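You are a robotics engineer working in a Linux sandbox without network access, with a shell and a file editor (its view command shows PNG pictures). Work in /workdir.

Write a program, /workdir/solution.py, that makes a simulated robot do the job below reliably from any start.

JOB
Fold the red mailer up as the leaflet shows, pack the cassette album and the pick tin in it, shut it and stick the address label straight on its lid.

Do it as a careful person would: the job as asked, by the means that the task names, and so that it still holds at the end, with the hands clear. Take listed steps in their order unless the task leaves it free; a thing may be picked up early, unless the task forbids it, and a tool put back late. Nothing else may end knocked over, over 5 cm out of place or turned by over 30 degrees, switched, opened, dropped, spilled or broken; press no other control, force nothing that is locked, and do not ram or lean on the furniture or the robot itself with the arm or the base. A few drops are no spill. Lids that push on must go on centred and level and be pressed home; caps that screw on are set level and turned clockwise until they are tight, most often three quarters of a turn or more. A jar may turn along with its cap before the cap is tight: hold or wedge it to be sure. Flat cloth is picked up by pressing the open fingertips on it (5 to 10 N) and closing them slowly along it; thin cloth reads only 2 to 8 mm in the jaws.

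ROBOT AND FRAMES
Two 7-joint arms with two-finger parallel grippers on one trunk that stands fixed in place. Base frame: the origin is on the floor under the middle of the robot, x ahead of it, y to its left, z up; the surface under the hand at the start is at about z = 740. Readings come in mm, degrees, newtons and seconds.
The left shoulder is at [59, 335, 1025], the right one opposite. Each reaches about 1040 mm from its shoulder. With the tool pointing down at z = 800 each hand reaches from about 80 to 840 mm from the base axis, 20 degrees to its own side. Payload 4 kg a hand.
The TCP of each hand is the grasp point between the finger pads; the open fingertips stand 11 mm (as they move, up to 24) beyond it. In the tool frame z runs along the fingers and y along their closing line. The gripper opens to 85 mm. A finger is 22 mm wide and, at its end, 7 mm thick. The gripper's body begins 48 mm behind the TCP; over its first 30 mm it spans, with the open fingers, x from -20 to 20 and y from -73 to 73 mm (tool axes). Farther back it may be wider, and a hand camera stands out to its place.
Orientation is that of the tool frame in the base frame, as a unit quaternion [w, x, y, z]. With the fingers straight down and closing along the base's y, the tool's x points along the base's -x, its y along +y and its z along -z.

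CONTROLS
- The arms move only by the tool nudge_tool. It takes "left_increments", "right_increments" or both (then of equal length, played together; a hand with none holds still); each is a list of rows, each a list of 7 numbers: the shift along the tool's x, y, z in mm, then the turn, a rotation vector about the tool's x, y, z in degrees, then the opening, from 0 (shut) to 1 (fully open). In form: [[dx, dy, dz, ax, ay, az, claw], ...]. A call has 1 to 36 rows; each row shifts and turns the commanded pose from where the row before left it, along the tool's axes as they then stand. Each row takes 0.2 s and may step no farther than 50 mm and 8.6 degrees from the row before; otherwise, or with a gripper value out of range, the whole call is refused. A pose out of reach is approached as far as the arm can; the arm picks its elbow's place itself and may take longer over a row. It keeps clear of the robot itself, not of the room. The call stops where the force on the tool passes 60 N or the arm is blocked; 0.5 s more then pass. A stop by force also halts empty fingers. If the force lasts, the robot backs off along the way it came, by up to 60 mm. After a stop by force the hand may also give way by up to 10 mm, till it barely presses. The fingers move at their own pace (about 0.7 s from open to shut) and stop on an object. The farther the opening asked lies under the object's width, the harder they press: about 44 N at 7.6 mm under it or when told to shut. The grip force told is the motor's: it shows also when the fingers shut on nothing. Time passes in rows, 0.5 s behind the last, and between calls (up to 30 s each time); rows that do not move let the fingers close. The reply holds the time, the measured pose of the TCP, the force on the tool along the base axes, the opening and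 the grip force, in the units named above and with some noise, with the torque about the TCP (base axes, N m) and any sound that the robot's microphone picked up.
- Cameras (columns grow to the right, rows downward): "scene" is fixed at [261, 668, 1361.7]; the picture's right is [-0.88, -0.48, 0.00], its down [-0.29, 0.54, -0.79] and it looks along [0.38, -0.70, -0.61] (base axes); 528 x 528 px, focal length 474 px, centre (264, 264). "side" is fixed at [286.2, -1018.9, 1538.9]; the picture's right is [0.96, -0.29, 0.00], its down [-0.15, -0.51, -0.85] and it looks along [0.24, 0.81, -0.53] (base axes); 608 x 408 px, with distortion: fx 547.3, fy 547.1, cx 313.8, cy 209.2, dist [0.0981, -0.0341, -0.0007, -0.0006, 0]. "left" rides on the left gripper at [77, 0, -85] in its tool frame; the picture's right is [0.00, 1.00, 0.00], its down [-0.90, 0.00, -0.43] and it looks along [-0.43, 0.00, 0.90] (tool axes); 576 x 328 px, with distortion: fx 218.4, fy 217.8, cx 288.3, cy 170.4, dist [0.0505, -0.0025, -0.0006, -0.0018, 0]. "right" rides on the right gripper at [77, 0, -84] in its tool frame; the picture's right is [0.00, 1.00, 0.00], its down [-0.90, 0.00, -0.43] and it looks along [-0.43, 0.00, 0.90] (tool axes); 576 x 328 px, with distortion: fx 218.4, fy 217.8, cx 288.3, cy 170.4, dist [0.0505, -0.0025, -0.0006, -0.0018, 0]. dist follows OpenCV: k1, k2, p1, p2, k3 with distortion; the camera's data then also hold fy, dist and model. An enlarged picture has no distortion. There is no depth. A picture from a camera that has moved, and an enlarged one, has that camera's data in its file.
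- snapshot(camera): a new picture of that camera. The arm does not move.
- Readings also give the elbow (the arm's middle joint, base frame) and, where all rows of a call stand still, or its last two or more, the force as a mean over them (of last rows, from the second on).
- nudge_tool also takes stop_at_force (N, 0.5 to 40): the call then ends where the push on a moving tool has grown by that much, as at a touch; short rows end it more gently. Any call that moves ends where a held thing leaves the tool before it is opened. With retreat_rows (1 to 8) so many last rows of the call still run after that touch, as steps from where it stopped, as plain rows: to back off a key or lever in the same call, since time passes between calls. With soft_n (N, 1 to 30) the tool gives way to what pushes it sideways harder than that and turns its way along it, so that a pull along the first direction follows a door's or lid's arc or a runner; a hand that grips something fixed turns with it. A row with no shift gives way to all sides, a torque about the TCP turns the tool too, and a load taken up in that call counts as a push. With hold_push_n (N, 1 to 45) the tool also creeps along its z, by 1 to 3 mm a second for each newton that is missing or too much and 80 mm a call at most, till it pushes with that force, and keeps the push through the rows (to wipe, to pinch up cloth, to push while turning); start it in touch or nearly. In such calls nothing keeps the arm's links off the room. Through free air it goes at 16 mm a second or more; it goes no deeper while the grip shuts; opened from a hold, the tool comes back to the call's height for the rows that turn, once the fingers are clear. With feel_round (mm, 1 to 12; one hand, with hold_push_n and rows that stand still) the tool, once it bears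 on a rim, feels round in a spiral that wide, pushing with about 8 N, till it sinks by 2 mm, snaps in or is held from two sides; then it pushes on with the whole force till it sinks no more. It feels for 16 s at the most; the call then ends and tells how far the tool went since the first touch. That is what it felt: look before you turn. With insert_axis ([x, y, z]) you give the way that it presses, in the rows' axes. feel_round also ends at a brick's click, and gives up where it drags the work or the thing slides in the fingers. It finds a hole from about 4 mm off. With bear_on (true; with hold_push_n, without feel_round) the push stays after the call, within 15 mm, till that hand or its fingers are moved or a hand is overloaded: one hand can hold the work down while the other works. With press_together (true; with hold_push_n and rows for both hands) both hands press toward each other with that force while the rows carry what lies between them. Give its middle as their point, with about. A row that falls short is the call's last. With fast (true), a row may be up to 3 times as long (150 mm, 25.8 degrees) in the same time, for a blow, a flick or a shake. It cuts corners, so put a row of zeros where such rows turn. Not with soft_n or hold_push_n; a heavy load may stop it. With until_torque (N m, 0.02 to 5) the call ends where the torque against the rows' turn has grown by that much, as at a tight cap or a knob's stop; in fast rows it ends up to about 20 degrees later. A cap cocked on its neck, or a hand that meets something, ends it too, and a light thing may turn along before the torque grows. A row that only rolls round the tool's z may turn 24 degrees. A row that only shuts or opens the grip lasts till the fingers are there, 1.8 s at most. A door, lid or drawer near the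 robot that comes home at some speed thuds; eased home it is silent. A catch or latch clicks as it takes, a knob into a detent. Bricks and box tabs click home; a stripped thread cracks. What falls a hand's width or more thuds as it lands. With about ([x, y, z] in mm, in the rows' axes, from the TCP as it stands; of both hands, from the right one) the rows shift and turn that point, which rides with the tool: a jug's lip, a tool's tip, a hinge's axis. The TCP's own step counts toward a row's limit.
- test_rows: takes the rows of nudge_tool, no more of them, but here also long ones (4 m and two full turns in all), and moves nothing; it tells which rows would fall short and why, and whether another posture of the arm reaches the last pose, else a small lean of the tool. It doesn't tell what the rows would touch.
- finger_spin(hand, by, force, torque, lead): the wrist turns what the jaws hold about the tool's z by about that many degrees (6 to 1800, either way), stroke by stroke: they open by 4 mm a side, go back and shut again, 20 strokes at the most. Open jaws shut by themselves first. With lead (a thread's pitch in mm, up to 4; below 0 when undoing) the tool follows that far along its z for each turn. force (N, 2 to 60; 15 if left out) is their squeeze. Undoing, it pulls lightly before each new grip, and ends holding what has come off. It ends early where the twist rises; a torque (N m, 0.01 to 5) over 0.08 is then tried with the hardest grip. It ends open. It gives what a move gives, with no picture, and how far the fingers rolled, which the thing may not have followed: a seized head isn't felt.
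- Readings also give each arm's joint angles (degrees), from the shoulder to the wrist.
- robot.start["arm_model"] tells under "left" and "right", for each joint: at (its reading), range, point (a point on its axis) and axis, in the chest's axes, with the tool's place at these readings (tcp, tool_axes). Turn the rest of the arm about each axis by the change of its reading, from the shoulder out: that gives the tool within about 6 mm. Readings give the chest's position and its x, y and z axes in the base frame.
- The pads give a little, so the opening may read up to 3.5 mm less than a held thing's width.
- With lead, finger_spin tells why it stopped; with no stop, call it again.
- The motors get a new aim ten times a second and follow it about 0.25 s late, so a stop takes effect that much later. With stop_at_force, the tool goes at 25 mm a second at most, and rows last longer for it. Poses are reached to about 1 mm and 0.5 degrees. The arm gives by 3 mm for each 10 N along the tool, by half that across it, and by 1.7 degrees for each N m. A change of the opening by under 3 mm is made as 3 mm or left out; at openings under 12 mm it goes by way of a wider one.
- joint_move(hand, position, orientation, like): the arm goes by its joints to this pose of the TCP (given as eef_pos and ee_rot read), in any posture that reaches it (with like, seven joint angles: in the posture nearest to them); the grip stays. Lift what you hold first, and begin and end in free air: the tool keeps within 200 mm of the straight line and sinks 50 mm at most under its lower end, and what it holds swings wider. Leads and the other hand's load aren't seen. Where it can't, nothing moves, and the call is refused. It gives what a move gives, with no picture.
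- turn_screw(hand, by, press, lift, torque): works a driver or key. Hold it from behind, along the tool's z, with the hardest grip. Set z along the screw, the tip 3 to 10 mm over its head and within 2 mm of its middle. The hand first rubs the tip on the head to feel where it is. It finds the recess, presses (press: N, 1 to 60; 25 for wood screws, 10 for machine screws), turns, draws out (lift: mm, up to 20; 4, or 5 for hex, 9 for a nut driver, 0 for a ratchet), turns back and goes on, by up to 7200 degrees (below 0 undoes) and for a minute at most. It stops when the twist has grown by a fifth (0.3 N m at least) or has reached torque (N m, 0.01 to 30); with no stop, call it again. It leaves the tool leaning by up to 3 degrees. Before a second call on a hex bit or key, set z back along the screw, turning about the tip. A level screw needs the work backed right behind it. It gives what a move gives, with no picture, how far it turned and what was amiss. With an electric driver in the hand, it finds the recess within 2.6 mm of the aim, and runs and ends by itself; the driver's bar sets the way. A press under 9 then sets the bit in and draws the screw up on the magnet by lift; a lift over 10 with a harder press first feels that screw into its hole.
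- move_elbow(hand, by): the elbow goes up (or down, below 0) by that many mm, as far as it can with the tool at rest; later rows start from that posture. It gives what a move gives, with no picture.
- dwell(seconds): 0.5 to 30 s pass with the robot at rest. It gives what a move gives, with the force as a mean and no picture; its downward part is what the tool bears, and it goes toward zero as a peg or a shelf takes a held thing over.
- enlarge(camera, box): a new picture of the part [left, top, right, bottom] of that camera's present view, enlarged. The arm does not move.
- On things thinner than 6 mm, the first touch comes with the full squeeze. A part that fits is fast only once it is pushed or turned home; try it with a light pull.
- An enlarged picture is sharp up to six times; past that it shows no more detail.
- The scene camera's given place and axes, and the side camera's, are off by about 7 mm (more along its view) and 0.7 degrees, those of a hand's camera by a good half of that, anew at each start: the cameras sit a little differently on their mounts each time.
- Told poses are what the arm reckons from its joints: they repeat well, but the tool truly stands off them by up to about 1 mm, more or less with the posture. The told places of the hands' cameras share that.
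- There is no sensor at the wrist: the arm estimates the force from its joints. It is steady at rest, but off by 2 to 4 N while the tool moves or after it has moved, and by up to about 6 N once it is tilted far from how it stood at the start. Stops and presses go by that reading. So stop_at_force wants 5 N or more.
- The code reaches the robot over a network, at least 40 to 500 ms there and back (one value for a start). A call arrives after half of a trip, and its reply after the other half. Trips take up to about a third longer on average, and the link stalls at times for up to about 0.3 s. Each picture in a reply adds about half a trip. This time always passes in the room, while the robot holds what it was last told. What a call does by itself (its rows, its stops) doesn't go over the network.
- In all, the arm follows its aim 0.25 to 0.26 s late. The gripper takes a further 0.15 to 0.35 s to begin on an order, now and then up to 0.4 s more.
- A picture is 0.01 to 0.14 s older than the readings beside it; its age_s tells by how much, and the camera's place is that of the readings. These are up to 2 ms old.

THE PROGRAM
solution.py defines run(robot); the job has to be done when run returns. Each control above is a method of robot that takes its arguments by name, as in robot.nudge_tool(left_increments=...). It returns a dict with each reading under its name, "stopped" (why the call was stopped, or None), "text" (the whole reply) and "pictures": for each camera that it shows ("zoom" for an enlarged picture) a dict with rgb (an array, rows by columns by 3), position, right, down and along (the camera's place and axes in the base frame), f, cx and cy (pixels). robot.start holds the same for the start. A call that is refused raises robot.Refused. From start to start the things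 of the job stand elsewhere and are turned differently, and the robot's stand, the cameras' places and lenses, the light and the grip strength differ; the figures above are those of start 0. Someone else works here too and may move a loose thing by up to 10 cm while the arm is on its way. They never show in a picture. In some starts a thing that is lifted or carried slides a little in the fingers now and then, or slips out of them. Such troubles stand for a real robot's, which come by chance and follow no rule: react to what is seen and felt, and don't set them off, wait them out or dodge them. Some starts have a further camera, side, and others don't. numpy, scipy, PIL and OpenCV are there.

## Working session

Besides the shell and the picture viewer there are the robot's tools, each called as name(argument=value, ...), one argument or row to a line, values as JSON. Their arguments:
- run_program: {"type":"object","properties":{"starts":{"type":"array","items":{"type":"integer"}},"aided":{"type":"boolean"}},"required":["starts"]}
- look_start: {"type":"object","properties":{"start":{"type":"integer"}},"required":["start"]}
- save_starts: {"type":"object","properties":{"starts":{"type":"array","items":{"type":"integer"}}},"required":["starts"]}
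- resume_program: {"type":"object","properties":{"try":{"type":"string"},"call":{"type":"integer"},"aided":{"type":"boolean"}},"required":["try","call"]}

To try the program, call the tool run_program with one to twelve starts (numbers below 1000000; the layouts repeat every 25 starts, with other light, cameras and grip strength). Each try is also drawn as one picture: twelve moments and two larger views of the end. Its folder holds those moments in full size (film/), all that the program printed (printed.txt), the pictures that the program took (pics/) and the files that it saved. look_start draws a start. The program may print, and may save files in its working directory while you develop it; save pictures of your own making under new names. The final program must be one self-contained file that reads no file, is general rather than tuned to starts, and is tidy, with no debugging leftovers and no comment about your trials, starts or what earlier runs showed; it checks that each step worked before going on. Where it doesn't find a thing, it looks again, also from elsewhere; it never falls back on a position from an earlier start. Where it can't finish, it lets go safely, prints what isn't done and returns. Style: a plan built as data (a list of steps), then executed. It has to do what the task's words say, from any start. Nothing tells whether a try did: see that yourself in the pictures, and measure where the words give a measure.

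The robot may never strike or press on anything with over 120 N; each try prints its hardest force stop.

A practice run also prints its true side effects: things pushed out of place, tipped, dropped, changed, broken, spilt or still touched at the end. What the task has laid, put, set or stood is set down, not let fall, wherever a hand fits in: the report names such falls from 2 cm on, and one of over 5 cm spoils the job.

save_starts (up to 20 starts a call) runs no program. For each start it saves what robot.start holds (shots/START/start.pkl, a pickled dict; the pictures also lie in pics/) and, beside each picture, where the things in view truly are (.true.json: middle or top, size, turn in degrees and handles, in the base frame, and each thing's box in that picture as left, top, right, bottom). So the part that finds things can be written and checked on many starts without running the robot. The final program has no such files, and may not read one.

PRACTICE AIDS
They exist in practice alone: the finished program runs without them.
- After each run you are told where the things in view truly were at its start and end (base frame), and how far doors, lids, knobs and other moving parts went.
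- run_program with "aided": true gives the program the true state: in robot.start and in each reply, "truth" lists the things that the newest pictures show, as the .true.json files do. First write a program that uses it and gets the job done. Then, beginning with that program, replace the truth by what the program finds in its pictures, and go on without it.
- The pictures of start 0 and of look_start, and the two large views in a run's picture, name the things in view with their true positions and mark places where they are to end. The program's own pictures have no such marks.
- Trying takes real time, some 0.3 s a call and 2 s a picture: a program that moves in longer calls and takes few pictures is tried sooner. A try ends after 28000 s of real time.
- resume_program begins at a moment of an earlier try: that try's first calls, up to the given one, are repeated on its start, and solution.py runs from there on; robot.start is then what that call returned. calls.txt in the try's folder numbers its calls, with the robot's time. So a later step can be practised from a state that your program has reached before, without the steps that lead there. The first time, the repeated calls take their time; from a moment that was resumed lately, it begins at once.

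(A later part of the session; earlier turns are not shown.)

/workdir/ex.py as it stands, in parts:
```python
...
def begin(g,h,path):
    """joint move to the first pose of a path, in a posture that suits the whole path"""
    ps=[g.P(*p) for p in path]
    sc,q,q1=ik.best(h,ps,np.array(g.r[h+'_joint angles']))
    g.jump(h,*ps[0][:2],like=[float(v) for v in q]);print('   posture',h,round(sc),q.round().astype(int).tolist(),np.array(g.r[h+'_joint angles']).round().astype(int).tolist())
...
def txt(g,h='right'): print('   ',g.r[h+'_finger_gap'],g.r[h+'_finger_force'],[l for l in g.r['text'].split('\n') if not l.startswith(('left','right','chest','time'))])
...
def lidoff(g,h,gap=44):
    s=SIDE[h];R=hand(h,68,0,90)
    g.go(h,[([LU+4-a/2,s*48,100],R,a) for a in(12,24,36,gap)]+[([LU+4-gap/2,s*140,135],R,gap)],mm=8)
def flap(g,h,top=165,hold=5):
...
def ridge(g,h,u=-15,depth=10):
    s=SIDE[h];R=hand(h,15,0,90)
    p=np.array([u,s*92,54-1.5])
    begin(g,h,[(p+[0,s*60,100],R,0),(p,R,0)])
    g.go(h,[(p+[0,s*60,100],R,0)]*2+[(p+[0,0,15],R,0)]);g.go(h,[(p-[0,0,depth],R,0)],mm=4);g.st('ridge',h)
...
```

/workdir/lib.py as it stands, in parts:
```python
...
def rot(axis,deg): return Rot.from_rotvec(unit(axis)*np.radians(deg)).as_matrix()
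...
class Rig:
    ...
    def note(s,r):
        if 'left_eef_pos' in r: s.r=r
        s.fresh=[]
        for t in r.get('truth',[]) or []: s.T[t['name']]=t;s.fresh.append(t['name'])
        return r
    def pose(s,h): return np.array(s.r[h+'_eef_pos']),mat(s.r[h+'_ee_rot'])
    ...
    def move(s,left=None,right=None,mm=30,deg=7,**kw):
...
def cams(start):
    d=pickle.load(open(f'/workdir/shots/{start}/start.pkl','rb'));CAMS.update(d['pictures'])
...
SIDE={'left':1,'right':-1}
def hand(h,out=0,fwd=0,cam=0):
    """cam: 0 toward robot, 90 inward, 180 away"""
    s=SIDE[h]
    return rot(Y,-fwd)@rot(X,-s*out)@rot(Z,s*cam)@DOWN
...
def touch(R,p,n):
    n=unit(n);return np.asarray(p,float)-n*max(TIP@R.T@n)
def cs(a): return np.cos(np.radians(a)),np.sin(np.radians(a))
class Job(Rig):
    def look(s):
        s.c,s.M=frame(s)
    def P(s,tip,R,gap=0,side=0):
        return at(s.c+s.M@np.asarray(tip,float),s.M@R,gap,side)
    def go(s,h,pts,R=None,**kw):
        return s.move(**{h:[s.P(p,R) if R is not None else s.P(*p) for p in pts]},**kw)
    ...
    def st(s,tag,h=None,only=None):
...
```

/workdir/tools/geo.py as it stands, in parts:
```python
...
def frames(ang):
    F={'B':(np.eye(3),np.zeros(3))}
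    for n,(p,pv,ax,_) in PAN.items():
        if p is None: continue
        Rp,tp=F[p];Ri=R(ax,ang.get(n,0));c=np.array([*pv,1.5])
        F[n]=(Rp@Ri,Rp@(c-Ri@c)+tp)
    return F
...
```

resume_program(
  try="runs/038_start22",
  call=160,
  aided=true,
)

```text
start 22: the program ran to its end; ended at 661 s after 45 calls; force stops 0; side effects: none; picture: runs/047_start22/film.png
truly, at the start (base frame, mm): red mailer middle [633.0, 1.0, 741.0], turned -85.0 degrees; cassette album middle [741.0, 218.0, 774.0], turned -69.0 degrees; red mailer inside top [637.0, 2.0, 743.0], turned -85.0 degrees; pick tin middle [746.0, 333.0, 750.0], turned -102.0 degrees; address label middle [728.0, -198.0, 816.0], turned -106.0 degrees; red mailer left inner wall middle [619.0, 172.0, 741.0], turned to 0.0 degrees (shut 90.0, open 0.0); red mailer left front ear middle [546.0, 103.0, 741.0], turned to -0.0 degrees (shut 90.0, open 0.0); red mailer left wall top middle [621.0, 144.0, 741.0], turned to 0.0 degrees (shut 90.0, open 0.0); red mailer left outer wall middle [624.0, 115.0, 741.0], turned to -0.0 degrees (shut 90.0, open 0.0); red mailer left back ear middle [702.0, 116.0, 741.0], turned to 0.0 degrees (shut 90.0, open 0.0); red mailer right front ear middle [565.0, -113.0, 741.0], turned to -0.0 degrees (shut 90.0, open 0.0); red mailer front wall middle [555.0, -5.0, 741.0], turned to 0.0 degrees (shut 90.0, open 0.0); red mailer right wall top middle [646.0, -141.0, 741.0], turned to 0.0 degrees (shut 90.0, open 0.0); red mailer right outer wall middle [643.0, -112.0, 741.0], turned to -0.0 degrees (shut 90.0, open 0.0); red mailer right inner wall middle [648.0, -169.0, 741.0], turned to 0.0 degrees (shut 90.0, open 0.0); red mailer left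 lid wing middle [783.0, 110.0, 741.0], turned to 0.0 degrees (shut 90.0, open 0.0)
truly, at the end (base frame, mm): red mailer middle [562.0, 76.0, 741.0], turned -64.0 degrees; cassette album middle [553.0, 72.0, 751.0], turned -66.0 degrees; red mailer inside top [566.0, 78.0, 743.0], turned -64.0 degrees; pick tin middle [553.0, 72.0, 770.0], turned -65.0 degrees; address label middle [728.0, -198.0, 816.0], turned -106.0 degrees; red mailer left lid wing middle [579.0, 165.0, 849.0], turned to 103.6 degrees (shut 90.0, open 0.0); red mailer tuck flap middle [617.0, 102.0, 903.0], turned to 80.6 degrees (shut 90.0, open 0.0); red mailer lid middle [625.0, 107.0, 844.0], turned to -6.8 degrees (shut 90.0, open 0.0); red mailer left wall top middle [526.0, 153.0, 792.0], turned to 92.9 degrees (shut 90.0, open 0.0); red mailer left back ear middle [555.0, 167.0, 768.0], turned to 89.4 degrees (shut 90.0, open 0.0); red mailer left outer wall middle [524.0, 156.0, 767.0], turned to 89.4 degrees (shut 90.0, open 0.0); red mailer left inner wall middle [527.0, 150.0, 767.0], turned to 86.3 degrees (shut 90.0, open 0.0); red mailer back wall middle [613.0, 101.0, 767.0], turned to 84.6 degrees (shut 90.0, open 0.0); red mailer right lid wing middle [643.0, 29.0, 849.0], turned to 89.3 degrees (shut 90.0, open 0.0); red mailer right wall top middle [599.0, 0.0, 792.0], turned to 91.0 degrees (shut 90.0, open 0.0); red mailer front wall middle [512.0, 52.0, 767.0], turned to 85.0 degrees (shut 90.0, open 0.0)
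truly, parts that move: red mailer left inner wall turns from 90 (shut) to 0 (open) degrees: 0 at the start, 0 to 86.3 on the way, 86.3 at the end; red mailer left front ear turns from 90 (shut) to 0 (open) degrees: -0 at the start, -0 to 89.4 on the way, 89.4 at the end; red mailer left wall top turns from 90 (shut) to 0 (open) degrees: 0 at the start, 0 to 93 on the way, 92.9 at the end; red mailer left outer wall turns from 90 (shut) to 0 (open) degrees: -0 at the start, -0 to 89.4 on the way, 89.4 at the end; red mailer left back ear turns from 90 (shut) to 0 (open) degrees: 0 at the start, 0 to 89.4 on the way, 89.4 at the end; red mailer right front ear turns from 90 (shut) to 0 (open) degrees: -0 at the start, -0 to 89.4 on the way, 89.4 at the end; red mailer front wall turns from 90 (shut) to 0 (open) degrees: 0 at the start, 0 to 85 on the way, 85 at the end; red mailer right wall top turns from 90 (shut) to 0 (open) degrees: 0 at the start, 0 to 91 on the way, 91 at the end
 0, 741] 0 0 | BW=84 FW=85 L=-31 LFE=89 LIW=86 LLW=5 LWT=93 RFE=89 RIW=88 RWT=91 | l[-10.6  -0.2 137.2] F[-0.2  1.2  1.4] e1  
    pick tin [746.0, 333.0, 750.0] -102.0 0 [83.0, 53.0, 20.0]
   posture left 27 [2, 62, 10, 30, -9, 88, -75]
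    52.7 24.6 []
    pick tin [565.0, 0.0, 826.0] -89.0 0 [83.0, 53.0, 20.0]
543 over box[568, 0, 741] 0 0 | BW=84 FW=85 L=-31 LFE=89 LIW=86 LOW=89 LWT=93 RFE=89 RIW=88 ROW=89 RWT=91 | l[ 0.   0.2 79.8] F[0.1 0.1 2.4] e0  
    pick tin [564.0, -1.0, 770.0] -89.0 0 [83.0, 53.0, 20.0]
546 in box[568, 0, 741] 0 0 | BW=84 FW=85 LFE=89 LIW=86 LOW=89 LWT=93 RBE=89 RFE=89 RIW=88 ROW=89 RWT=91 | l[-0.3 -0.4 23.8] F[-0.7  1.9  2.6] e1  
    pick tin [565.0, -1.0, 770.0] -89.0 0 [83.0, 53.0, 20.0]
551 out box[568, 0, 741] 0 0 | BW=84 FW=85 L=-31 LIW=86 LLW=5 LWT=93 RFE=89 RIW=88 RWT=91 | l[-10.1   0.  154.3] F[-1.   1.3  0. ] e0  
   posture right 16 [-17, 89, -73, 20, 3, 99, 63] [-17, 89, -72, 19, 2, 99, 64]
570 lidhold box[564, -7, 741] 0 0 | BW=84 L=4 LLW=5 LWT=93 RBE=89 RFE=89 RIW=88 ROW=89 RWT=91 TF=2 | r[ 58.4 -32.1 149.7] F[-1.7 -1.7  3.4] e1  
    3.1 14.1 []
   posture left 25 [-20, 51, -6, 93, 104, -67, -40] [-20, 51, -5, 93, 104, -67, -40]
593 wing box[566, -8, 741] 0 0 | BW=85 L=4 LBE=89 LFE=89 LIW=86 LLW=111 LOW=89 LWT=93 RWT=91 TF=1 | l[ 29.6  64.2 105. ] F[-0.2  4.6  1.3] e1  
596 off box[566, -7, 741] 0 0 | L=4 LBE=89 LFE=89 LIW=86 LLW=60 LOW=89 LWT=93 RBE=89 RWT=91 TF=1 | l[ 24.  125.8 114.8] F[ 2.  -0.4  1. ] e1  
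600 in box[566, -7, 741] 0 0 | BW=85 L=4 LBE=89 LFE=89 LIW=86 LLW=127 LOW=89 LWT=93 RWT=91 TF=1 | l[ 45.3  52.6 100. ] F[2.6 3.1 1.5] e2  
603 flat box[567, -6, 741] 0 0 | BW=85 L=5 LBE=89 LFE=89 LIW=86 LLW=172 LOW=89 LWT=93 RWT=91 TF=1 | l[ 56.5  48.5 100.1] F[1.3 0.6 0.6] e1  
    6.3 24.7 []
614 wing box[567, -6, 742] 1 0 | L=4 LBE=89 LIW=86 LLW=172 LWT=93 RBE=89 RIW=88 RLW=152 ROW=89 RWT=91 TF=1 | r[ 36.1 -54.6 105. ] F[-2.9 -4.   2.9] e1  
623 off box[567, -8, 742] 1 0 | L=4 LBE=89 LIW=86 LLW=172 LOW=89 LWT=93 RBE=89 RLW=89 ROW=89 RWT=91 TF=1 | r[  24.4 -125.5  114.3] F[-0.2 -1.7  2.1] e1  
634 flap box[579, -12, 742] 8 0 | BW=85 L=5 LBE=89 LIW=86 LLW=172 LOW=89 LWT=93 RBE=89 RLW=89 RWT=91 TF=155 | r[ 47.   -7.6 129.1] F[-9.  -2.2 11.7] e9  
653 off box[575, -14, 741] 7 0 | BW=85 FW=85 L=6 LBE=89 LFE=89 LIW=86 LLW=172 LOW=89 LWT=93 RLW=89 TF=94 | r[  -0.8 -150.3  219.8] F[ 1.4 -2.2  2.3] e1  
660 x box[562, 76, 741] 26 0 | BW=85 L=-7 LBE=89 LFE=89 LIW=86 LLW=104 LOW=89 LWT=93 RLW=89 RWT=91 TF=81 |
```

```bash
cd /workdir; tail -7 runs/047_start22/calls.txt | tr '\n' ';'
cat > solution.py <<'E'
import sys;sys.path[:0]=['/workdir','/workdir/tools']
from ex import *
def run(robot):
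    g=Job(robot);cams(22);g.note(robot.snapshot(camera='right'));g.look()
    g.c=np.array([568,0,740.]);g.M=np.eye(3)
    lidoff(g,'left',76);g.go('left',[([0,200,200],hand('left',50,0,90))]);g.note(robot.snapshot(camera='left'));g.look();g.st('x')
    ridge(g,'left')
    h='right';R=hand(h,25,0)
    def lid(a,r=75):
        Q,t=geo.frames({'BW':90,'L':a})['L'];return (touch(R,Q@[105+r,-30,0]+t,Q[:,2]),R,0)
    g.go(h,[([110,-140,190],R,0),([110,-30,170],R),lid(-30)])
    def S(t): g.note(robot.snapshot(camera='right'));g.st(t,['left','right'])
    g.go(h,[lid(a) for a in range(-15,51,5)],mm=10);S('50')
    RG=hand('left',25,40)
    def guide(a,th,r):
        Q,t=geo.frames({'BW':90,'L':a,'TF':th})['TF'];return (touch(RG,Q@[209+r,35,0]+t,Q[:,2]),RG,0)
    p,Rl=g.pose('left');g.move(left=[(p+[0,0,12],Rl),(p+[0,50,40],Rl)],mm=8)
    begin(g,'left',[([-120,120,150],RG,0),guide(50,70,25),guide(75,108,15)])
    g.go('left',[([-110,50,120],RG,0),guide(50,70,28)]);g.go('left',[guide(50,90,28),guide(52,108,26)],mm=4);S('guide')
    g.move(left=[g.P(*guide(a,108,r)) for a,r in((58,24),(66,20),(75,15))],right=[g.P(*lid(a)) for a in(58,66,75)],mm=4);S('75')
    g.go('left',[([-90,35,90],RG,0),([-100,120,120],RG,0)],mm=8)
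    for a in(84,90,93,96):
        g.go(h,[lid(a)],mm=4);g.st(str(a),h)
    g.note(robot.dwell(seconds=10));g.note(robot.snapshot(camera='left'))
    g.go(h,[lid(80)],mm=4);S('80')
    g.go(h,[lid(50)],mm=4);S('50')
    g.go(h,[([0,-100,200],R,0)]);g.note(robot.snapshot(camera='left'));g.st('off')
E

```

```text
199 633.8 s snapshot;200 649.8 s dwell;201 652.6 s nudge_tool;202 652.9 s snapshot;203 657.8 s nudge_tool;204 660.0 s nudge_tool;205 660.3 s snapshot;
```

resume_program(
  try="runs/047_start22",
  call=201,
  aided=true,
)

```text
start 22: the program crashed; ended at 678 s after 11 calls; force stops 0; side effects: order box lid is still touched; picture: runs/048_start22/film.png
truly, at the start (base frame, mm): red mailer middle [633.0, 1.0, 741.0], turned -85.0 degrees; cassette album middle [741.0, 218.0, 774.0], turned -69.0 degrees; red mailer inside top [637.0, 2.0, 743.0], turned -85.0 degrees; pick tin middle [746.0, 333.0, 750.0], turned -102.0 degrees; address label middle [728.0, -198.0, 816.0], turned -106.0 degrees; red mailer left inner wall middle [619.0, 172.0, 741.0], turned to 0.0 degrees (shut 90.0, open 0.0); red mailer left front ear middle [546.0, 103.0, 741.0], turned to -0.0 degrees (shut 90.0, open 0.0); red mailer left wall top middle [621.0, 144.0, 741.0], turned to 0.0 degrees (shut 90.0, open 0.0); red mailer left outer wall middle [624.0, 115.0, 741.0], turned to -0.0 degrees (shut 90.0, open 0.0); red mailer left back ear middle [702.0, 116.0, 741.0], turned to 0.0 degrees (shut 90.0, open 0.0); red mailer right front ear middle [565.0, -113.0, 741.0], turned to -0.0 degrees (shut 90.0, open 0.0); red mailer front wall middle [555.0, -5.0, 741.0], turned to 0.0 degrees (shut 90.0, open 0.0); red mailer right wall top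 middle [646.0, -141.0, 741.0], turned to 0.0 degrees (shut 90.0, open 0.0); red mailer right outer wall middle [643.0, -112.0, 741.0], turned to -0.0 degrees (shut 90.0, open 0.0); red mailer right inner wall middle [648.0, -169.0, 741.0], turned to 0.0 degrees (shut 90.0, open 0.0); red mailer left lid wing middle [783.0, 110.0, 741.0], turned to 0.0 degrees (shut 90.0, open 0.0)
truly, at the end (base frame, mm): red mailer middle [570.0, -16.0, 741.0], turned -81.0 degrees; cassette album middle [562.0, -16.0, 751.0], turned -83.0 degrees; red mailer inside top [574.0, -15.0, 743.0], turned -81.0 degrees; pick tin middle [562.0, -17.0, 770.0], turned -82.0 degrees; address label middle [728.0, -198.0, 816.0], turned -106.0 degrees; red mailer lid middle [584.0, -13.0, 828.0], turned to 46.4 degrees (shut 90.0, open 0.0); red mailer tuck flap middle [532.0, -22.0, 845.0], turned to 93.3 degrees (shut 90.0, open 0.0); red mailer right lid wing middle [583.0, -92.0, 815.0], turned to 89.3 degrees (shut 90.0, open 0.0); red mailer left lid wing middle [560.0, 56.0, 815.0], turned to 103.4 degrees (shut 90.0, open 0.0); red mailer left wall top middle [557.0, 68.0, 792.0], turned to 92.8 degrees (shut 90.0, open 0.0); red mailer right wall top middle [583.0, -100.0, 792.0], turned to 91.0 degrees (shut 90.0, open 0.0); red mailer left outer wall middle [557.0, 72.0, 767.0], turned to 89.7 degrees (shut 90.0, open 0.0); red mailer left inner wall middle [558.0, 65.0, 767.0], turned to 86.4 degrees (shut 90.0, open 0.0); red mailer left front ear middle [525.0, 63.0, 768.0], turned to 90.3 degrees (shut 90.0, open 0.0); red mailer right inner wall middle [583.0, -96.0, 767.0], turned to 88.2 degrees (shut 90.0, open 0.0); red mailer right outer wall middle [584.0, -103.0,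 767.0], turned to 89.4 degrees (shut 90.0, open 0.0)
truly, parts that move: red mailer left inner wall turns from 90 (shut) to 0 (open) degrees: 0 at the start, 0 to 86.4 on the way, 86.4 at the end; red mailer left front ear turns from 90 (shut) to 0 (open) degrees: -0 at the start, -0 to 90.4 on the way, 90.3 at the end; red mailer left wall top turns from 90 (shut) to 0 (open) degrees: 0 at the start, 0 to 93 on the way, 92.8 at the end; red mailer left outer wall turns from 90 (shut) to 0 (open) degrees: -0 at the start, -0 to 90.5 on the way, 89.7 at the end; red mailer left back ear turns from 90 (shut) to 0 (open) degrees: 0 at the start, 0 to 91 on the way, 91 at the end; red mailer right front ear turns from 90 (shut) to 0 (open) degrees: -0 at the start, -0 to 89.4 on the way, 89.4 at the end; red mailer front wall turns from 90 (shut) to 0 (open) degrees: 0 at the start, 0 to 85 on the way, 85 at the end; red mailer right wall top turns from 90 (shut) to 0 (open) degrees: 0 at the start, 0 to 91 on the way, 91 at the end
659 x box[570, -15, 741] 9 0 | L=-3 LBE=89 LLW=104 LWT=93 RBE=89 RFE=89 RIW=88 RLW=89 ROW=89 RWT=91 TF=94 |  
   posture left 28 [32, 31, 28, 95, 146, -57, -88] [32, 32, 29, 95, 145, -58, -87]
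667 ridge box[570, -15, 741] 9 0 | BW=85 FW=85 L=-3 LBE=91 LFE=90 LIW=86 LLW=104 LOW=90 LWT=93 RLW=89 TF=94 | l[-14.2  91.3  51.7] F[-3.6  2.4 16. ] e9  
675 50 box[570, -15, 741] 9 0 | L=46 LFE=90 LIW=86 LLW=103 LOW=90 LWT=93 RIW=88 RLW=89 ROW=89 RWT=91 TF=93 | l[-14.2  90.9  51.7] F[-3.6  2.5 16.3] e9 r[  4.2 -30.2 109.5] F[2.9 1.6 1.6] e1  
Traceback (most recent call last):
  File "solution.py", line 18, in run
    begin(g,'left',[([-120,120,150],RG,0),guide(50,70,25),guide(75,108,15)])
    ~~~~~^^^^^^^^^^^^^^^^^^^^^^^^^^^^^^^^^^^^^^^^^^^^^^^^^^^^^^^^^^^^^^^^^^^
  File "/workdir/ex.py", line 21, in begin
    sc,q,q1=ik.best(h,ps,np.array(g.r[h+'_joint angles']))
            ~~~~~~~^^^^^^^^^^^^^^^^^^^^^^^^^^^^^^^^^^^^^^^
  File "/workdir/tools/ik.py", line 52, in best
    return out[0]
           ~~~^^^
IndexError: list index out of range
```

```bash
cd /workdir; tail -4 runs/048_start22/calls.txt | tr '\n' ';'
cat > solution.py <<'E'
import sys;sys.path[:0]=['/workdir','/workdir/tools']
from ex import *
def run(robot):
    g=Job(robot);cams(22);g.note(robot.snapshot(camera='right'));g.look()
    h='right';R=hand(h,25,0)
    def lid(a,r=75):
        Q,t=geo.frames({'BW':90,'L':a})['L'];return (touch(R,Q@[105+r,-30,0]+t,Q[:,2]),R,0)
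    def S(t): g.note(robot.snapshot(camera='right'));g.st(t,['left','right'])
    RG=hand('left',25,28,90)
    def guide(a,th,r):
        Q,t=geo.frames({'BW':90,'L':a,'TF':th})['TF'];return (touch(RG,Q@[209+r,35,0]+t,Q[:,2]),RG,0)
    g.go('left',[([-100,130,110],RG,0),([-100,40,110],RG,0),guide(50,70,28)]);g.go('left',[guide(50,90,28),guide(52,108,26)],mm=4);S('guide')
    g.move(left=[g.P(*guide(a,108,r)) for a,r in((58,24),(66,20),(75,15))],right=[g.P(*lid(a)) for a in(58,66,75)],mm=4);S('75')
    g.go('left',[([-90,35,90],RG,0),([-100,120,120],RG,0)],mm=8)
    for a in(84,90,93,96):
        g.go(h,[lid(a)],mm=4);g.st(str(a),h)
    g.note(robot.dwell(seconds=10));g.note(robot.snapshot(camera='left'))
    g.go(h,[lid(80)],mm=4);S('80')
    g.go(h,[lid(50)],mm=4);S('50')
    g.go(h,[([0,-100,200],R,0)]);g.note(robot.snapshot(camera='left'));g.st('off')
E

```

```text
209 670.6 s nudge_tool;210 674.6 s nudge_tool;211 675.0 s snapshot;212 678.2 s nudge_tool;
```

resume_program(
  try="runs/048_start22",
  call=212,
  aided=true,
)

```text
start 22: the program ran to its end; ended at 717 s after 19 calls; force stops 0; side effects: none; picture: runs/049_start22/film.png
truly, at the start (base frame, mm): red mailer middle [633.0, 1.0, 741.0], turned -85.0 degrees; cassette album middle [741.0, 218.0, 774.0], turned -69.0 degrees; red mailer inside top [637.0, 2.0, 743.0], turned -85.0 degrees; pick tin middle [746.0, 333.0, 750.0], turned -102.0 degrees; address label middle [728.0, -198.0, 816.0], turned -106.0 degrees; red mailer left inner wall middle [619.0, 172.0, 741.0], turned to 0.0 degrees (shut 90.0, open 0.0); red mailer left front ear middle [546.0, 103.0, 741.0], turned to -0.0 degrees (shut 90.0, open 0.0); red mailer left wall top middle [621.0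, 144.0, 741.0], turned to 0.0 degrees (shut 90.0, open 0.0); red mailer left outer wall middle [624.0, 115.0, 741.0], turned to -0.0 degrees (shut 90.0, open 0.0); red mailer left back ear middle [702.0, 116.0, 741.0], turned to 0.0 degrees (shut 90.0, open 0.0); red mailer right front ear middle [565.0, -113.0, 741.0], turned to -0.0 degrees (shut 90.0, open 0.0); red mailer front wall middle [555.0, -5.0, 741.0], turned to 0.0 degrees (shut 90.0, open 0.0); red mailer right wall top middle [646.0, -141.0, 741.0], turned to 0.0 degrees (shut 90.0, open 0.0); red mailer right outer wall middle [643.0, -112.0, 741.0], turned to -0.0 degrees (shut 90.0, open 0.0); red mailer right inner wall middle [648.0, -169.0, 741.0], turned to 0.0 degrees (shut 90.0, open 0.0); red mailer left lid wing middle [783.0, 110.0, 741.0], turned to 0.0 degrees (shut 90.0, open 0.0)
truly, at the end (base frame, mm): red mailer middle [567.0, -19.0, 741.0], turned -84.0 degrees; cassette album middle [560.0, -19.0, 751.0], turned -86.0 degrees; pick tin middle [560.0, -20.0, 770.0], turned -84.0 degrees; address label middle [728.0, -198.0, 816.0], turned -106.0 degrees; red mailer left front ear middle [526.0, 62.0, 768.0], turned to 89.7 degrees (shut 90.0, open 0.0); red mailer left wall top middle [559.0, 66.0, 792.0], turned to 92.8 degrees (shut 90.0, open 0.0); red mailer left lid wing middle [556.0, 53.0, 792.0], turned to 103.3 degrees (shut 90.0, open 0.0); red mailer tuck flap middle [517.0, -24.0, 804.0], turned to 98.2 degrees (shut 90.0, open 0.0); red mailer left outer wall middle [559.0, 69.0, 767.0], turned to 89.5 degrees (shut 90.0, open 0.0); red mailer left inner wall middle [559.0, 62.0, 767.0], turned to 86.4 degrees (shut 90.0, open 0.0); red mailer right wall top middle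 [575.0, -104.0, 792.0], turned to 91.0 degrees (shut 90.0, open 0.0); red mailer right lid wing middle [570.0, -96.0, 792.0], turned to 89.3 degrees (shut 90.0, open 0.0); red mailer front wall middle [511.0, -25.0, 767.0], turned to 85.0 degrees (shut 90.0, open 0.0); red mailer lid middle [570.0, -19.0, 809.0], turned to 70.2 degrees (shut 90.0, open 0.0); red mailer right outer wall middle [576.0, -107.0, 767.0], turned to 89.4 degrees (shut 90.0, open 0.0); red mailer right inner wall middle [575.0, -100.0, 767.0], turned to 88.2 degrees (shut 90.0, open 0.0)
truly, parts that move: red mailer left inner wall turns from 90 (shut) to 0 (open) degrees: 0 at the start, 0 to 86.4 on the way, 86.4 at the end; red mailer left front ear turns from 90 (shut) to 0 (open) degrees: -0 at the start, -0 to 90.4 on the way, 89.7 at the end; red mailer left wall top turns from 90 (shut) to 0 (open) degrees: 0 at the start, 0 to 92.9 on the way, 92.8 at the end; red mailer left outer wall turns from 90 (shut) to 0 (open) degrees: -0 at the start, -0 to 90.5 on the way, 89.5 at the end; red mailer left back ear turns from 90 (shut) to 0 (open) degrees: 0 at the start, 0 to 91 on the way, 91 at the end; red mailer right front ear turns from 90 (shut) to 0 (open) degrees: -0 at the start, -0 to 89.4 on the way, 89.4 at the end; red mailer front wall turns from 90 (shut) to 0 (open) degrees: 0 at the start, 0 to 85 on the way, 85 at the end; red mailer right wall top turns from 90 (shut) to 0 (open) degrees: 0 at the start, 0 to 91 on the way, 91 at the end
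684 guide box[568, -16, 741] 8 0 | FW=85 L=46 LFE=90 LIW=86 LLW=103 LOW=90 LWT=93 RIW=88 RLW=89 RWT=91 TF=108 | l[-46.1  35.4  95.1] F[-1.9  0.   2.4] e1 r[  4.1 -29.2 108.9] F[1.5 1.5 1. ] e0  
688 75 box[568, -19, 741] 6 0 | FW=85 L=71 LFE=90 LLW=103 LWT=93 RFE=89 RIW=88 RLW=89 ROW=89 RWT=91 TF=99 | l[-58.6  35.1  63.6] F[-1.   0.9  3.5] e1 r[-16.5 -31.   79. ] F[1.7 1.3 3.7] e1  
694 84 box[567, -19, 741] 6 0 | BW=92 FW=85 L=81 LLW=103 LWT=93 RFE=89 RIW=88 RLW=89 ROW=89 RWT=91 TF=96 | r[-20.  -31.2  65.9] F[0.3 0.4 1.8] e1  
696 90 box[567, -19, 741] 6 0 | BW=92 FW=85 L=86 LLW=103 LWT=93 RFE=89 RIW=88 RLW=89 ROW=89 RWT=91 TF=93 | r[-20.8 -31.1  57.4] F[0.4 0.4 3. ] e1  
697 93 box[567, -19, 741] 6 0 | BW=92 FW=85 L=89 LLW=103 LWT=93 RFE=89 RIW=88 RLW=89 ROW=89 RWT=91 TF=93 | r[-20.9 -31.   53.9] F[-0.2 -0.6  4. ] e1  
698 96 box[567, -19, 741] 6 0 | BW=92 FW=85 L=91 LLW=103 LWT=93 RFE=89 RIW=88 RLW=89 ROW=89 RWT=91 TF=93 | r[-20.8 -31.1  51.6] F[-1.  -0.4  5.2] e2  
711 80 box[567, -19, 741] 6 0 | BW=92 FW=85 L=76 LIW=86 LLW=103 LWT=93 RFE=89 RIW=88 RLW=89 ROW=89 RWT=91 TF=97 | l[-100.6  119.5  119.4] F[-0.3  0.4  0.7] e1 r[-19.2 -31.4  71.9] F[-0.5  0.4  0.2] e1  
715 50 box[567, -19, 741] 6 0 | BW=92 FW=85 L=70 LFE=90 LLW=103 LWT=93 RFE=89 RIW=88 RLW=89 ROW=89 RWT=91 TF=98 | l[-100.6  119.5  119.4] F[-0.2  0.5  0.8] e1 r[  3.  -31.  109.1] F[-0.9 -0.2 -0.9] e1  
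717 off box[567, -19, 741] 6 0 | FW=85 L=70 LFE=90 LIW=86 LLW=103 LOW=90 LWT=93 RIW=88 RLW=89 ROW=89 RWT=91 TF=98 |
```

```bash
cd /workdir
cat >> ex.py <<'E'
def shut(g,h):
    s=SIDE[h];R=hand(h,20,0);RG=hand(h,20,28)
    def lid(a,r=75):
        Q,t=geo.frames({'BW':91,'L':a})['L'];return (touch(R,Q@[105+r,s*15,0]+t,Q[:,2]),R,0)
    def guide(a,th,r):
        Q,t=geo.frames({'BW':86,'L':a,'TF':th})['TF'];return (touch(RG,Q@[209+r,s*25,0]+t,Q[:,2]),RG,0)
    def S(t): g.note(g.robot.snapshot(camera=h));g.st(t,h)
    g.go(h,[([110,s*140,190],R,0),([110,s*15,170],R),lid(-30)])
    g.go(h,[lid(a) for a in range(-15,61,5)],mm=10);S('60')
    g.go(h,[lid(40),lid(25),([0,s*20,175],R,0),([-50,s*25,165],RG,0)],mm=15);S('up')
    g.go(h,[guide(40,45,30),guide(42,75,30)],mm=6);S('touch')
    g.go(h,[guide(46,90,28),guide(52,102,26),guide(60,106,24)],mm=3);S('60')
    g.go(h,[guide(68,106,20),guide(76,103,17)],mm=3);S('76')
    g.go(h,[(guide(76,103,17)[0]+[-12,0,0],RG),([-75,s*25,110],RG)],mm=4);S('free')
    g.go(h,[([-30,s*15,110],R),lid(65,85)]);g.go(h,[lid(a,85) for a in(75,85,92,95)],mm=3);S('home')
    g.note(g.robot.dwell(seconds=10))
    g.go(h,[lid(70,85),([0,s*100,150],R,0)],mm=6);S('off')
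E
cat > solution.py <<'E'
import sys;sys.path[:0]=['/workdir','/workdir/tools']
from ex import *
def run(robot):
    g=Job(robot);cams(22);g.note(robot.snapshot(camera='right'));g.look()
    g.c=np.array([568,0,740.]);g.M=np.eye(3)
    flap(g,'right',125,.5)
    lidoff(g,'left',76);g.go('left',[([0,200,200],hand('left',50,0,90))]);g.note(robot.snapshot(camera='left'));g.look();g.st('x')
    ridge(g,'left');shut(g,'right')
    p,Rl=g.pose('left');g.move(left=[(p+[0,0,12],Rl),(p+[0,50,100],Rl)],mm=8);g.note(robot.dwell(seconds=20));g.note(robot.snapshot(camera='left'));g.st('end')
E

```

```text
(no output)
```

resume_program(
  try="runs/047_start22",
  call=196,
  aided=true,
)

```text
start 22: the program ran to its end; ended at 725 s after 35 calls; force stops 0; side effects: order picks was dropped, not set down; pick tin was let fall 7 cm into its place; picture: runs/050_start22/film.png
truly, at the start (base frame, mm): red mailer middle [633.0, 1.0, 741.0], turned -85.0 degrees; cassette album middle [741.0, 218.0, 774.0], turned -69.0 degrees; red mailer inside top [637.0, 2.0, 743.0], turned -85.0 degrees; pick tin middle [746.0, 333.0, 750.0], turned -102.0 degrees; address label middle [728.0, -198.0, 816.0], turned -106.0 degrees; red mailer left inner wall middle [619.0, 172.0, 741.0], turned to 0.0 degrees (shut 90.0, open 0.0); red mailer left front ear middle [546.0, 103.0, 741.0], turned to -0.0 degrees (shut 90.0, open 0.0); red mailer left wall top middle [621.0, 144.0, 741.0], turned to 0.0 degrees (shut 90.0, open 0.0); red mailer left outer wall middle [624.0, 115.0, 741.0], turned to -0.0 degrees (shut 90.0, open 0.0); red mailer left back ear middle [702.0, 116.0, 741.0], turned to 0.0 degrees (shut 90.0, open 0.0); red mailer right front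 ear middle [565.0, -113.0, 741.0], turned to -0.0 degrees (shut 90.0, open 0.0); red mailer front wall middle [555.0, -5.0, 741.0], turned to 0.0 degrees (shut 90.0, open 0.0); red mailer right wall top middle [646.0, -141.0, 741.0], turned to 0.0 degrees (shut 90.0, open 0.0); red mailer right outer wall middle [643.0, -112.0, 741.0], turned to -0.0 degrees (shut 90.0, open 0.0); red mailer right inner wall middle [648.0, -169.0, 741.0], turned to 0.0 degrees (shut 90.0, open 0.0); red mailer left lid wing middle [783.0, 110.0, 741.0], turned to 0.0 degrees (shut 90.0, open 0.0)
truly, at the end (base frame, mm): red mailer middle [571.0, -8.0, 741.0], turned -83.0 degrees; cassette album middle [564.0, -13.0, 751.0], turned -80.0 degrees; red mailer inside top [574.0, -8.0, 743.0], turned -83.0 degrees; pick tin middle [696.0, 308.0, 750.0], turned -97.0 degrees; address label middle [728.0, -198.0, 816.0], turned -106.0 degrees; red mailer right lid wing middle [598.0, -83.0, 834.0], turned to 89.0 degrees (shut 90.0, open 0.0); red mailer tuck flap middle [562.0, -10.0, 888.0], turned to 65.0 degrees (shut 90.0, open 0.0); red mailer left lid wing middle [579.0, 66.0, 834.0], turned to 103.3 degrees (shut 90.0, open 0.0); red mailer right wall top middle [582.0, -93.0, 792.0], turned to 90.9 degrees (shut 90.0, open 0.0); red mailer left wall top middle [559.0, 76.0, 792.0], turned to 92.9 degrees (shut 90.0, open 0.0); red mailer lid middle [605.0, -4.0, 840.0], turned to 26.6 degrees (shut 90.0, open 0.0); red mailer right front ear middle [549.0, -97.0, 768.0], turned to 89.4 degrees (shut 90.0, open 0.0); red mailer right outer wall middle [582.0, -96.0, 767.0], turned to 89.4 degrees (shut 90.0, open 0.0); red mailer right inner wall middle [581.0, -89.0, 767.0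], turned to 88.3 degrees (shut 90.0, open 0.0); red mailer right back ear middle [613.0, -89.0, 767.0], turned to 89.4 degrees (shut 90.0, open 0.0); red mailer left outer wall middle [559.0, 79.0, 767.0], turned to 89.4 degrees (shut 90.0, open 0.0)
truly, parts that move: red mailer left inner wall turns from 90 (shut) to 0 (open) degrees: 0 at the start, 0 to 86.3 on the way, 86.3 at the end; red mailer left front ear turns from 90 (shut) to 0 (open) degrees: -0 at the start, -0 to 89.5 on the way, 89.4 at the end; red mailer left wall top turns from 90 (shut) to 0 (open) degrees: 0 at the start, 0 to 93 on the way, 92.9 at the end; red mailer left outer wall turns from 90 (shut) to 0 (open) degrees: -0 at the start, -0 to 89.7 on the way, 89.4 at the end; red mailer left back ear turns from 90 (shut) to 0 (open) degrees: 0 at the start, 0 to 89.8 on the way, 89.8 at the end; red mailer right front ear turns from 90 (shut) to 0 (open) degrees: -0 at the start, -0 to 89.4 on the way, 89.4 at the end; red mailer front wall turns from 90 (shut) to 0 (open) degrees: 0 at the start, 0 to 85 on the way, 85 at the end; red mailer right wall top turns from 90 (shut) to 0 (open) degrees: 0 at the start, 0 to 91 on the way, 90.9 at the end
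627 flap box[565, -6, 742] -1 0 | BW=85 L=5 LBE=89 LFE=89 LIW=86 LLW=172 LOW=89 LWT=93 RLW=89 RWT=91 TF=109 | r[ 27.1  -9.7 150.1] F[ 1.6 -2.1  9.1] e5  
632 off box[566, -7, 741] 1 0 | BW=85 FW=85 L=4 LBE=89 LFE=89 LIW=86 LLW=172 LOW=89 LWT=93 RLW=89 TF=61 | r[  -0.2 -148.8  219.3] F[-0.3 -0.1  1.8] e1  
639 x box[561, -10, 741] 3 0 | L=-4 LLW=104 LOW=89 LWT=93 RBE=89 RFE=89 RIW=88 RLW=89 ROW=89 RWT=91 TF=61 |  
   posture left 28 [52, 49, 74, 93, 118, -83, -61] [51, 48, 71, 93, 120, -81, -62]
648 ridge box[561, -10, 741] 3 0 | BW=85 FW=85 L=-4 LBE=90 LFE=89 LIW=86 LLW=104 LOW=90 LWT=93 RLW=89 TF=61 | l[-14.7  91.3  52.4] F[-4.1  2.5 18.1] e10  
656 60 box[561, -10, 741] 3 0 | BW=92 FW=85 L=58 LLW=103 LOW=90 LWT=93 RIW=88 RLW=89 ROW=89 RWT=91 TF=61 | r[ -8.4 -14.8  96.9] F[2.2 1.  2.8] e0  
660 up box[561, -10, 741] 3 0 | BW=92 FW=85 L=29 LFE=90 LIW=86 LLW=103 LOW=90 LWT=93 RLW=89 RWT=91 TF=61 | r[-50.7 -25.4 164.2] F[ 0.8 -0.7  0.4] e1  
663 touch box[561, -10, 741] 3 0 | BW=92 FW=85 L=35 LFE=90 LIW=86 LLW=103 LOW=90 LWT=93 RLW=89 RWT=91 TF=78 | r[-37.2 -25.1 126.6] F[ 0.2 -2.   3.2] e1  
667 60 box[564, -10, 741] 4 0 | FW=85 L=52 LFE=89 LIW=86 LLW=103 LOW=90 LWT=93 RFE=89 RLW=89 RWT=91 TF=102 | r[-47.3 -25.5  91.2] F[-1.7 -3.7  4.6] e1  
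670 76 box[564, -10, 741] 4 0 | FW=85 L=65 LIW=86 LLW=103 LOW=90 LWT=93 RFE=89 RIW=88 RLW=89 RWT=91 TF=100 | r[-55.5 -25.2  68.7] F[-1.7 -1.9  4.8] e1  
674 free box[564, -10, 741] 4 0 | BW=91 FW=85 L=34 LIW=86 LLW=103 LOW=90 LWT=93 RFE=89 RLW=89 RWT=91 TF=61 | r[-74.5 -24.9 109.1] F[ 0.7 -0.7 -0.3] e1  
682 home box[570, -9, 741] 7 0 | FW=85 L=48 LFE=89 LIW=86 LLW=103 LOW=89 LWT=93 RFE=89 RLW=89 RWT=91 TF=118 | r[-33.5 -15.   48.9] F[-4.2 -1.1  4.5] e2  
699 off box[571, -8, 741] 7 0 | BW=87 FW=85 L=27 LFE=89 LIW=86 LLW=103 LOW=89 LWT=93 RLW=89 RWT=91 TF=65 | r[   0.  -100.1  148.8] F[ 0.1  0.3 -1.1] e1  
725 end box[571, -8, 741] 7 0 | L=27 LLW=103 LOW=89 LWT=93 RBE=89 RFE=89 RIW=88 RLW=89 ROW=89 RWT=91 TF=65 |
```

```bash
cd /workdir; sed -n 196,210p runs/050_start22/calls.txt | tr '\n' ';'
cat >> ex.py <<'E'
def astride(h,phi,th,r=26,gap=None,v=10,side=15):
    s=SIDE[h];ln=max(0,45-phi) if phi>15 else 30
    H=np.array([np.interp(phi,[70,95],[53,57]),52.5])
    d=lambda a:np.array([-np.cos(np.radians(a)),np.sin(np.radians(a))])
    C=H+104*d(phi);c=np.array(cs(ln));n=d(phi+90)
    P1=C+r*d(phi-th)+1.5*d(phi-th+90)
    g0=max((1.5+(C-P1)@n)/(c@n),(C-P1)@c+2)
    P2=P1+g0*c;gap=gap or g0
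    R=rot(Y,-ln)@hand(h,side,0,90);m=P2-c*gap/2
    return (np.array([m[0],-s*v,m[1]])-rot(Y,-ln)@(-Z)*11*np.sin(np.radians(side)),R,gap)
def shut2(g,h):
    s=SIDE[h]
    def S(t): g.note(g.robot.snapshot(camera=h));g.st(t,h);txt(g,h)
    A=lambda *a,**k:astride(h,*a,**k)
    p,R,_=A(95,90,30)
    pre=[(p+[4,s*120,70],R,40),(p+[4,0,45],R,40),(p+[4,0,0],R,40)]
    begin(g,h,pre+[A(45,106),A(17,104)])
    g.go(h,pre[:1]*2+pre[1:2]);g.go(h,pre[2:]+[A(93,102,29)],mm=6);S('fold')
    g.go(h,[A(a,106) for a in range(85,44,-5)],mm=5);S('45')
    g.go(h,[A(a,107) for a in range(40,24,-5)],mm=4);S('25')
    g.go(h,[A(21,107),A(17,104)],mm=3);S('17')
    g.go(h,[A(17,104,gap=a) for a in(42,50,58,64)]);S('open')
    g.go(h,[A(a,104,gap=64) for a in(10,4,0,-4)],mm=3);S('home')
    g.note(g.robot.dwell(seconds=10))
    p,R,_=A(17,104,gap=64)
    g.go(h,[A(17,104,gap=64),(p+[0,s*50,80],R,64)],mm=6);S('off')
E
cat > solution.py <<'E'
import sys;sys.path[:0]=['/workdir','/workdir/tools']
from ex import *
def run(robot):
    g=Job(robot);cams(22);g.note(robot.snapshot(camera='right'));g.look()
    shut2(g,'right')
    p,Rl=g.pose('left');g.move(left=[(p+[0,0,12],Rl),(p+[0,50,100],Rl)],mm=8);g.note(robot.dwell(seconds=20));g.note(robot.snapshot(camera='left'));g.st('end')
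E

```

```text
196 615.9 s nudge_tool;197 616.2 s snapshot;198 623.1 s nudge_tool;199 627.0 s nudge_tool;200 627.3 s snapshot;201 628.7 s dwell;202 632.3 s nudge_tool;203 632.6 s snapshot;204 637.4 s nudge_tool;205 639.0 s nudge_tool;206 639.3 s snapshot;207 643.8 s joint_move;208 645.8 s nudge_tool;209 648.0 s nudge_tool;210 651.9 s nudge_tool;
```

resume_program(
  try="runs/050_start22",
  call=209,
  aided=true,
)

```text
start 22: the program ran to its end; ended at 723 s after 22 calls; force stops 0; side effects: order picks was dropped, not set down; pick tin was let fall 7 cm into its place; picture: runs/051_start22/film.png
truly, at the start (base frame, mm): red mailer middle [633.0, 1.0, 741.0], turned -85.0 degrees; cassette album middle [741.0, 218.0, 774.0], turned -69.0 degrees; red mailer inside top [637.0, 2.0, 743.0], turned -85.0 degrees; pick tin middle [746.0, 333.0, 750.0], turned -102.0 degrees; address label middle [728.0, -198.0, 816.0], turned -106.0 degrees; red mailer left inner wall middle [619.0, 172.0, 741.0], turned to 0.0 degrees (shut 90.0, open 0.0); red mailer left front ear middle [546.0, 103.0, 741.0], turned to -0.0 degrees (shut 90.0, open 0.0); red mailer left wall top middle [621.0, 144.0, 741.0], turned to 0.0 degrees (shut 90.0, open 0.0); red mailer left outer wall middle [624.0, 115.0, 741.0], turned to -0.0 degrees (shut 90.0, open 0.0); red mailer left back ear middle [702.0, 116.0, 741.0], turned to 0.0 degrees (shut 90.0, open 0.0); red mailer right front ear middle [565.0, -113.0, 741.0], turned to -0.0 degrees (shut 90.0, open 0.0); red mailer front wall middle [555.0, -5.0, 741.0], turned to 0.0 degrees (shut 90.0, open 0.0); red mailer right wall top middle [646.0, -141.0, 741.0], turned to 0.0 degrees (shut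 90.0, open 0.0); red mailer right outer wall middle [643.0, -112.0, 741.0], turned to -0.0 degrees (shut 90.0, open 0.0); red mailer right inner wall middle [648.0, -169.0, 741.0], turned to 0.0 degrees (shut 90.0, open 0.0); red mailer left lid wing middle [783.0, 110.0, 741.0], turned to 0.0 degrees (shut 90.0, open 0.0)
truly, at the end (base frame, mm): red mailer middle [580.0, -9.0, 741.0], turned -83.0 degrees; cassette album middle [574.0, -13.0, 751.0], turned -80.0 degrees; red mailer inside top [584.0, -8.0, 743.0], turned -83.0 degrees; pick tin middle [696.0, 308.0, 750.0], turned -97.0 degrees; address label middle [728.0, -198.0, 816.0], turned -106.0 degrees; red mailer tuck flap middle [537.0, -14.0, 868.0], turned to -3.8 degrees (shut 90.0, open 0.0); red mailer lid middle [595.0, -7.0, 823.0], turned to 58.4 degrees (shut 90.0, open 0.0); red mailer right lid wing middle [592.0, -85.0, 809.0], turned to 89.0 degrees (shut 90.0, open 0.0); red mailer left lid wing middle [576.0, 64.0, 810.0], turned to 103.3 degrees (shut 90.0, open 0.0); red mailer right wall top middle [590.0, -93.0, 792.0], turned to 91.0 degrees (shut 90.0, open 0.0); red mailer front wall middle [524.0, -15.0, 767.0], turned to 85.0 degrees (shut 90.0, open 0.0); red mailer left wall top middle [570.0, 76.0, 792.0], turned to 92.5 degrees (shut 90.0, open 0.0); red mailer right front ear middle [557.0, -97.0, 768.0], turned to 89.4 degrees (shut 90.0, open 0.0); red mailer right inner wall middle [589.0, -90.0, 767.0], turned to 88.2 degrees (shut 90.0, open 0.0); red mailer right outer wall middle [590.0, -97.0, 767.0], turned to 89.4 degrees (shut 90.0, open 0.0); red mailer left front ear middle [538.0, 72.0, 768.0], turned to 89.4 degrees (shut 90.0, open 0.0)
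truly, parts that move: red mailer left inner wall turns from 90 (shut) to 0 (open) degrees: 0 at the start, 0 to 86.7 on the way, 86.7 at the end; red mailer left front ear turns from 90 (shut) to 0 (open) degrees: -0 at the start, -0 to 89.5 on the way, 89.4 at the end; red mailer left wall top turns from 90 (shut) to 0 (open) degrees: 0 at the start, 0 to 92.9 on the way, 92.5 at the end; red mailer left outer wall turns from 90 (shut) to 0 (open) degrees: -0 at the start, -0 to 89.7 on the way, 89.4 at the end; red mailer left back ear turns from 90 (shut) to 0 (open) degrees: 0 at the start, 0 to 89.5 on the way, 89.4 at the end; red mailer right front ear turns from 90 (shut) to 0 (open) degrees: -0 at the start, -0 to 89.4 on the way, 89.4 at the end; red mailer front wall turns from 90 (shut) to 0 (open) degrees: 0 at the start, 0 to 85 on the way, 85 at the end; red mailer right wall top turns from 90 (shut) to 0 (open) degrees: 0 at the start, 0 to 91 on the way, 91 at the end
   posture right 22 [-13, 64, -90, 58, 57, 93, 44] [-13, 62, -86, 58, 54, 91, 46]
661 fold box[561, -10, 741] 3 0 | BW=85 FW=85 L=-1 LBE=89 LFE=89 LIW=86 LLW=104 LOW=89 LWT=93 RLW=89 TF=59 | r[ 50.1   8.9 161.6] F[3.4 0.  7.5] e6  
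    32.3 2.9 []
666 45 box[566, -9, 741] 4 0 | FW=85 L=52 LBE=89 LFE=89 LIW=87 LLW=103 LOW=89 LWT=92 RLW=89 RWT=91 TF=-11 | r[-17.7   8.8 114. ] F[-5.4 -3.6 12. ] e7  
    41.2 4.6 []
670 25 box[567, -9, 741] 5 0 | FW=85 L=71 LBE=90 LFE=89 LIW=87 LLW=103 LOW=90 LWT=92 RLW=89 RWT=91 TF=-17 | r[-30.4   9.3  82.4] F[-0.8 -2.3  4.3] e3  
    38.9 2.2 []
674 17 box[567, -9, 741] 5 0 | FW=85 L=78 LBE=89 LFE=89 LIW=87 LLW=103 LOW=89 LWT=92 RLW=89 RWT=91 TF=-18 | r[-33.6  10.3  69.3] F[ 2.  -0.8  3.9] e1  
    38.4 1.8 []
676 open box[567, -9, 741] 5 0 | FW=85 L=78 LBE=89 LFE=89 LIW=87 LLW=103 LOW=89 LWT=92 RFE=89 RLW=89 TF=-4 | r[-44.4   9.6  62.6] F[ 2.9 -1.1  3.2] e1  
    64.9 1.1 []
680 home box[583, -7, 741] 7 0 | FW=85 L=95 LBE=89 LFE=89 LIW=87 LLW=103 LOW=89 LWT=92 RFE=89 RLW=89 TF=-9 | r[-19.4  10.4  38.2] F[-2.3 -1.6  3.9] e1  
    65.1 2.1 []
697 off box[580, -9, 741] 7 0 | FW=85 L=58 LBE=89 LFE=89 LIW=87 LLW=103 LOW=89 LWT=92 RLW=89 RWT=91 TF=-4 | r[-45.7 -39.9 141.7] F[-0.5 -0.8  0.4] e1  
    64.5 0.1 []
722 end box[580, -9, 741] 7 0 | FW=85 L=58 LFE=89 LLW=103 LWT=92 RFE=89 RIW=88 RLW=89 ROW=89 RWT=91 TF=-4 |
```

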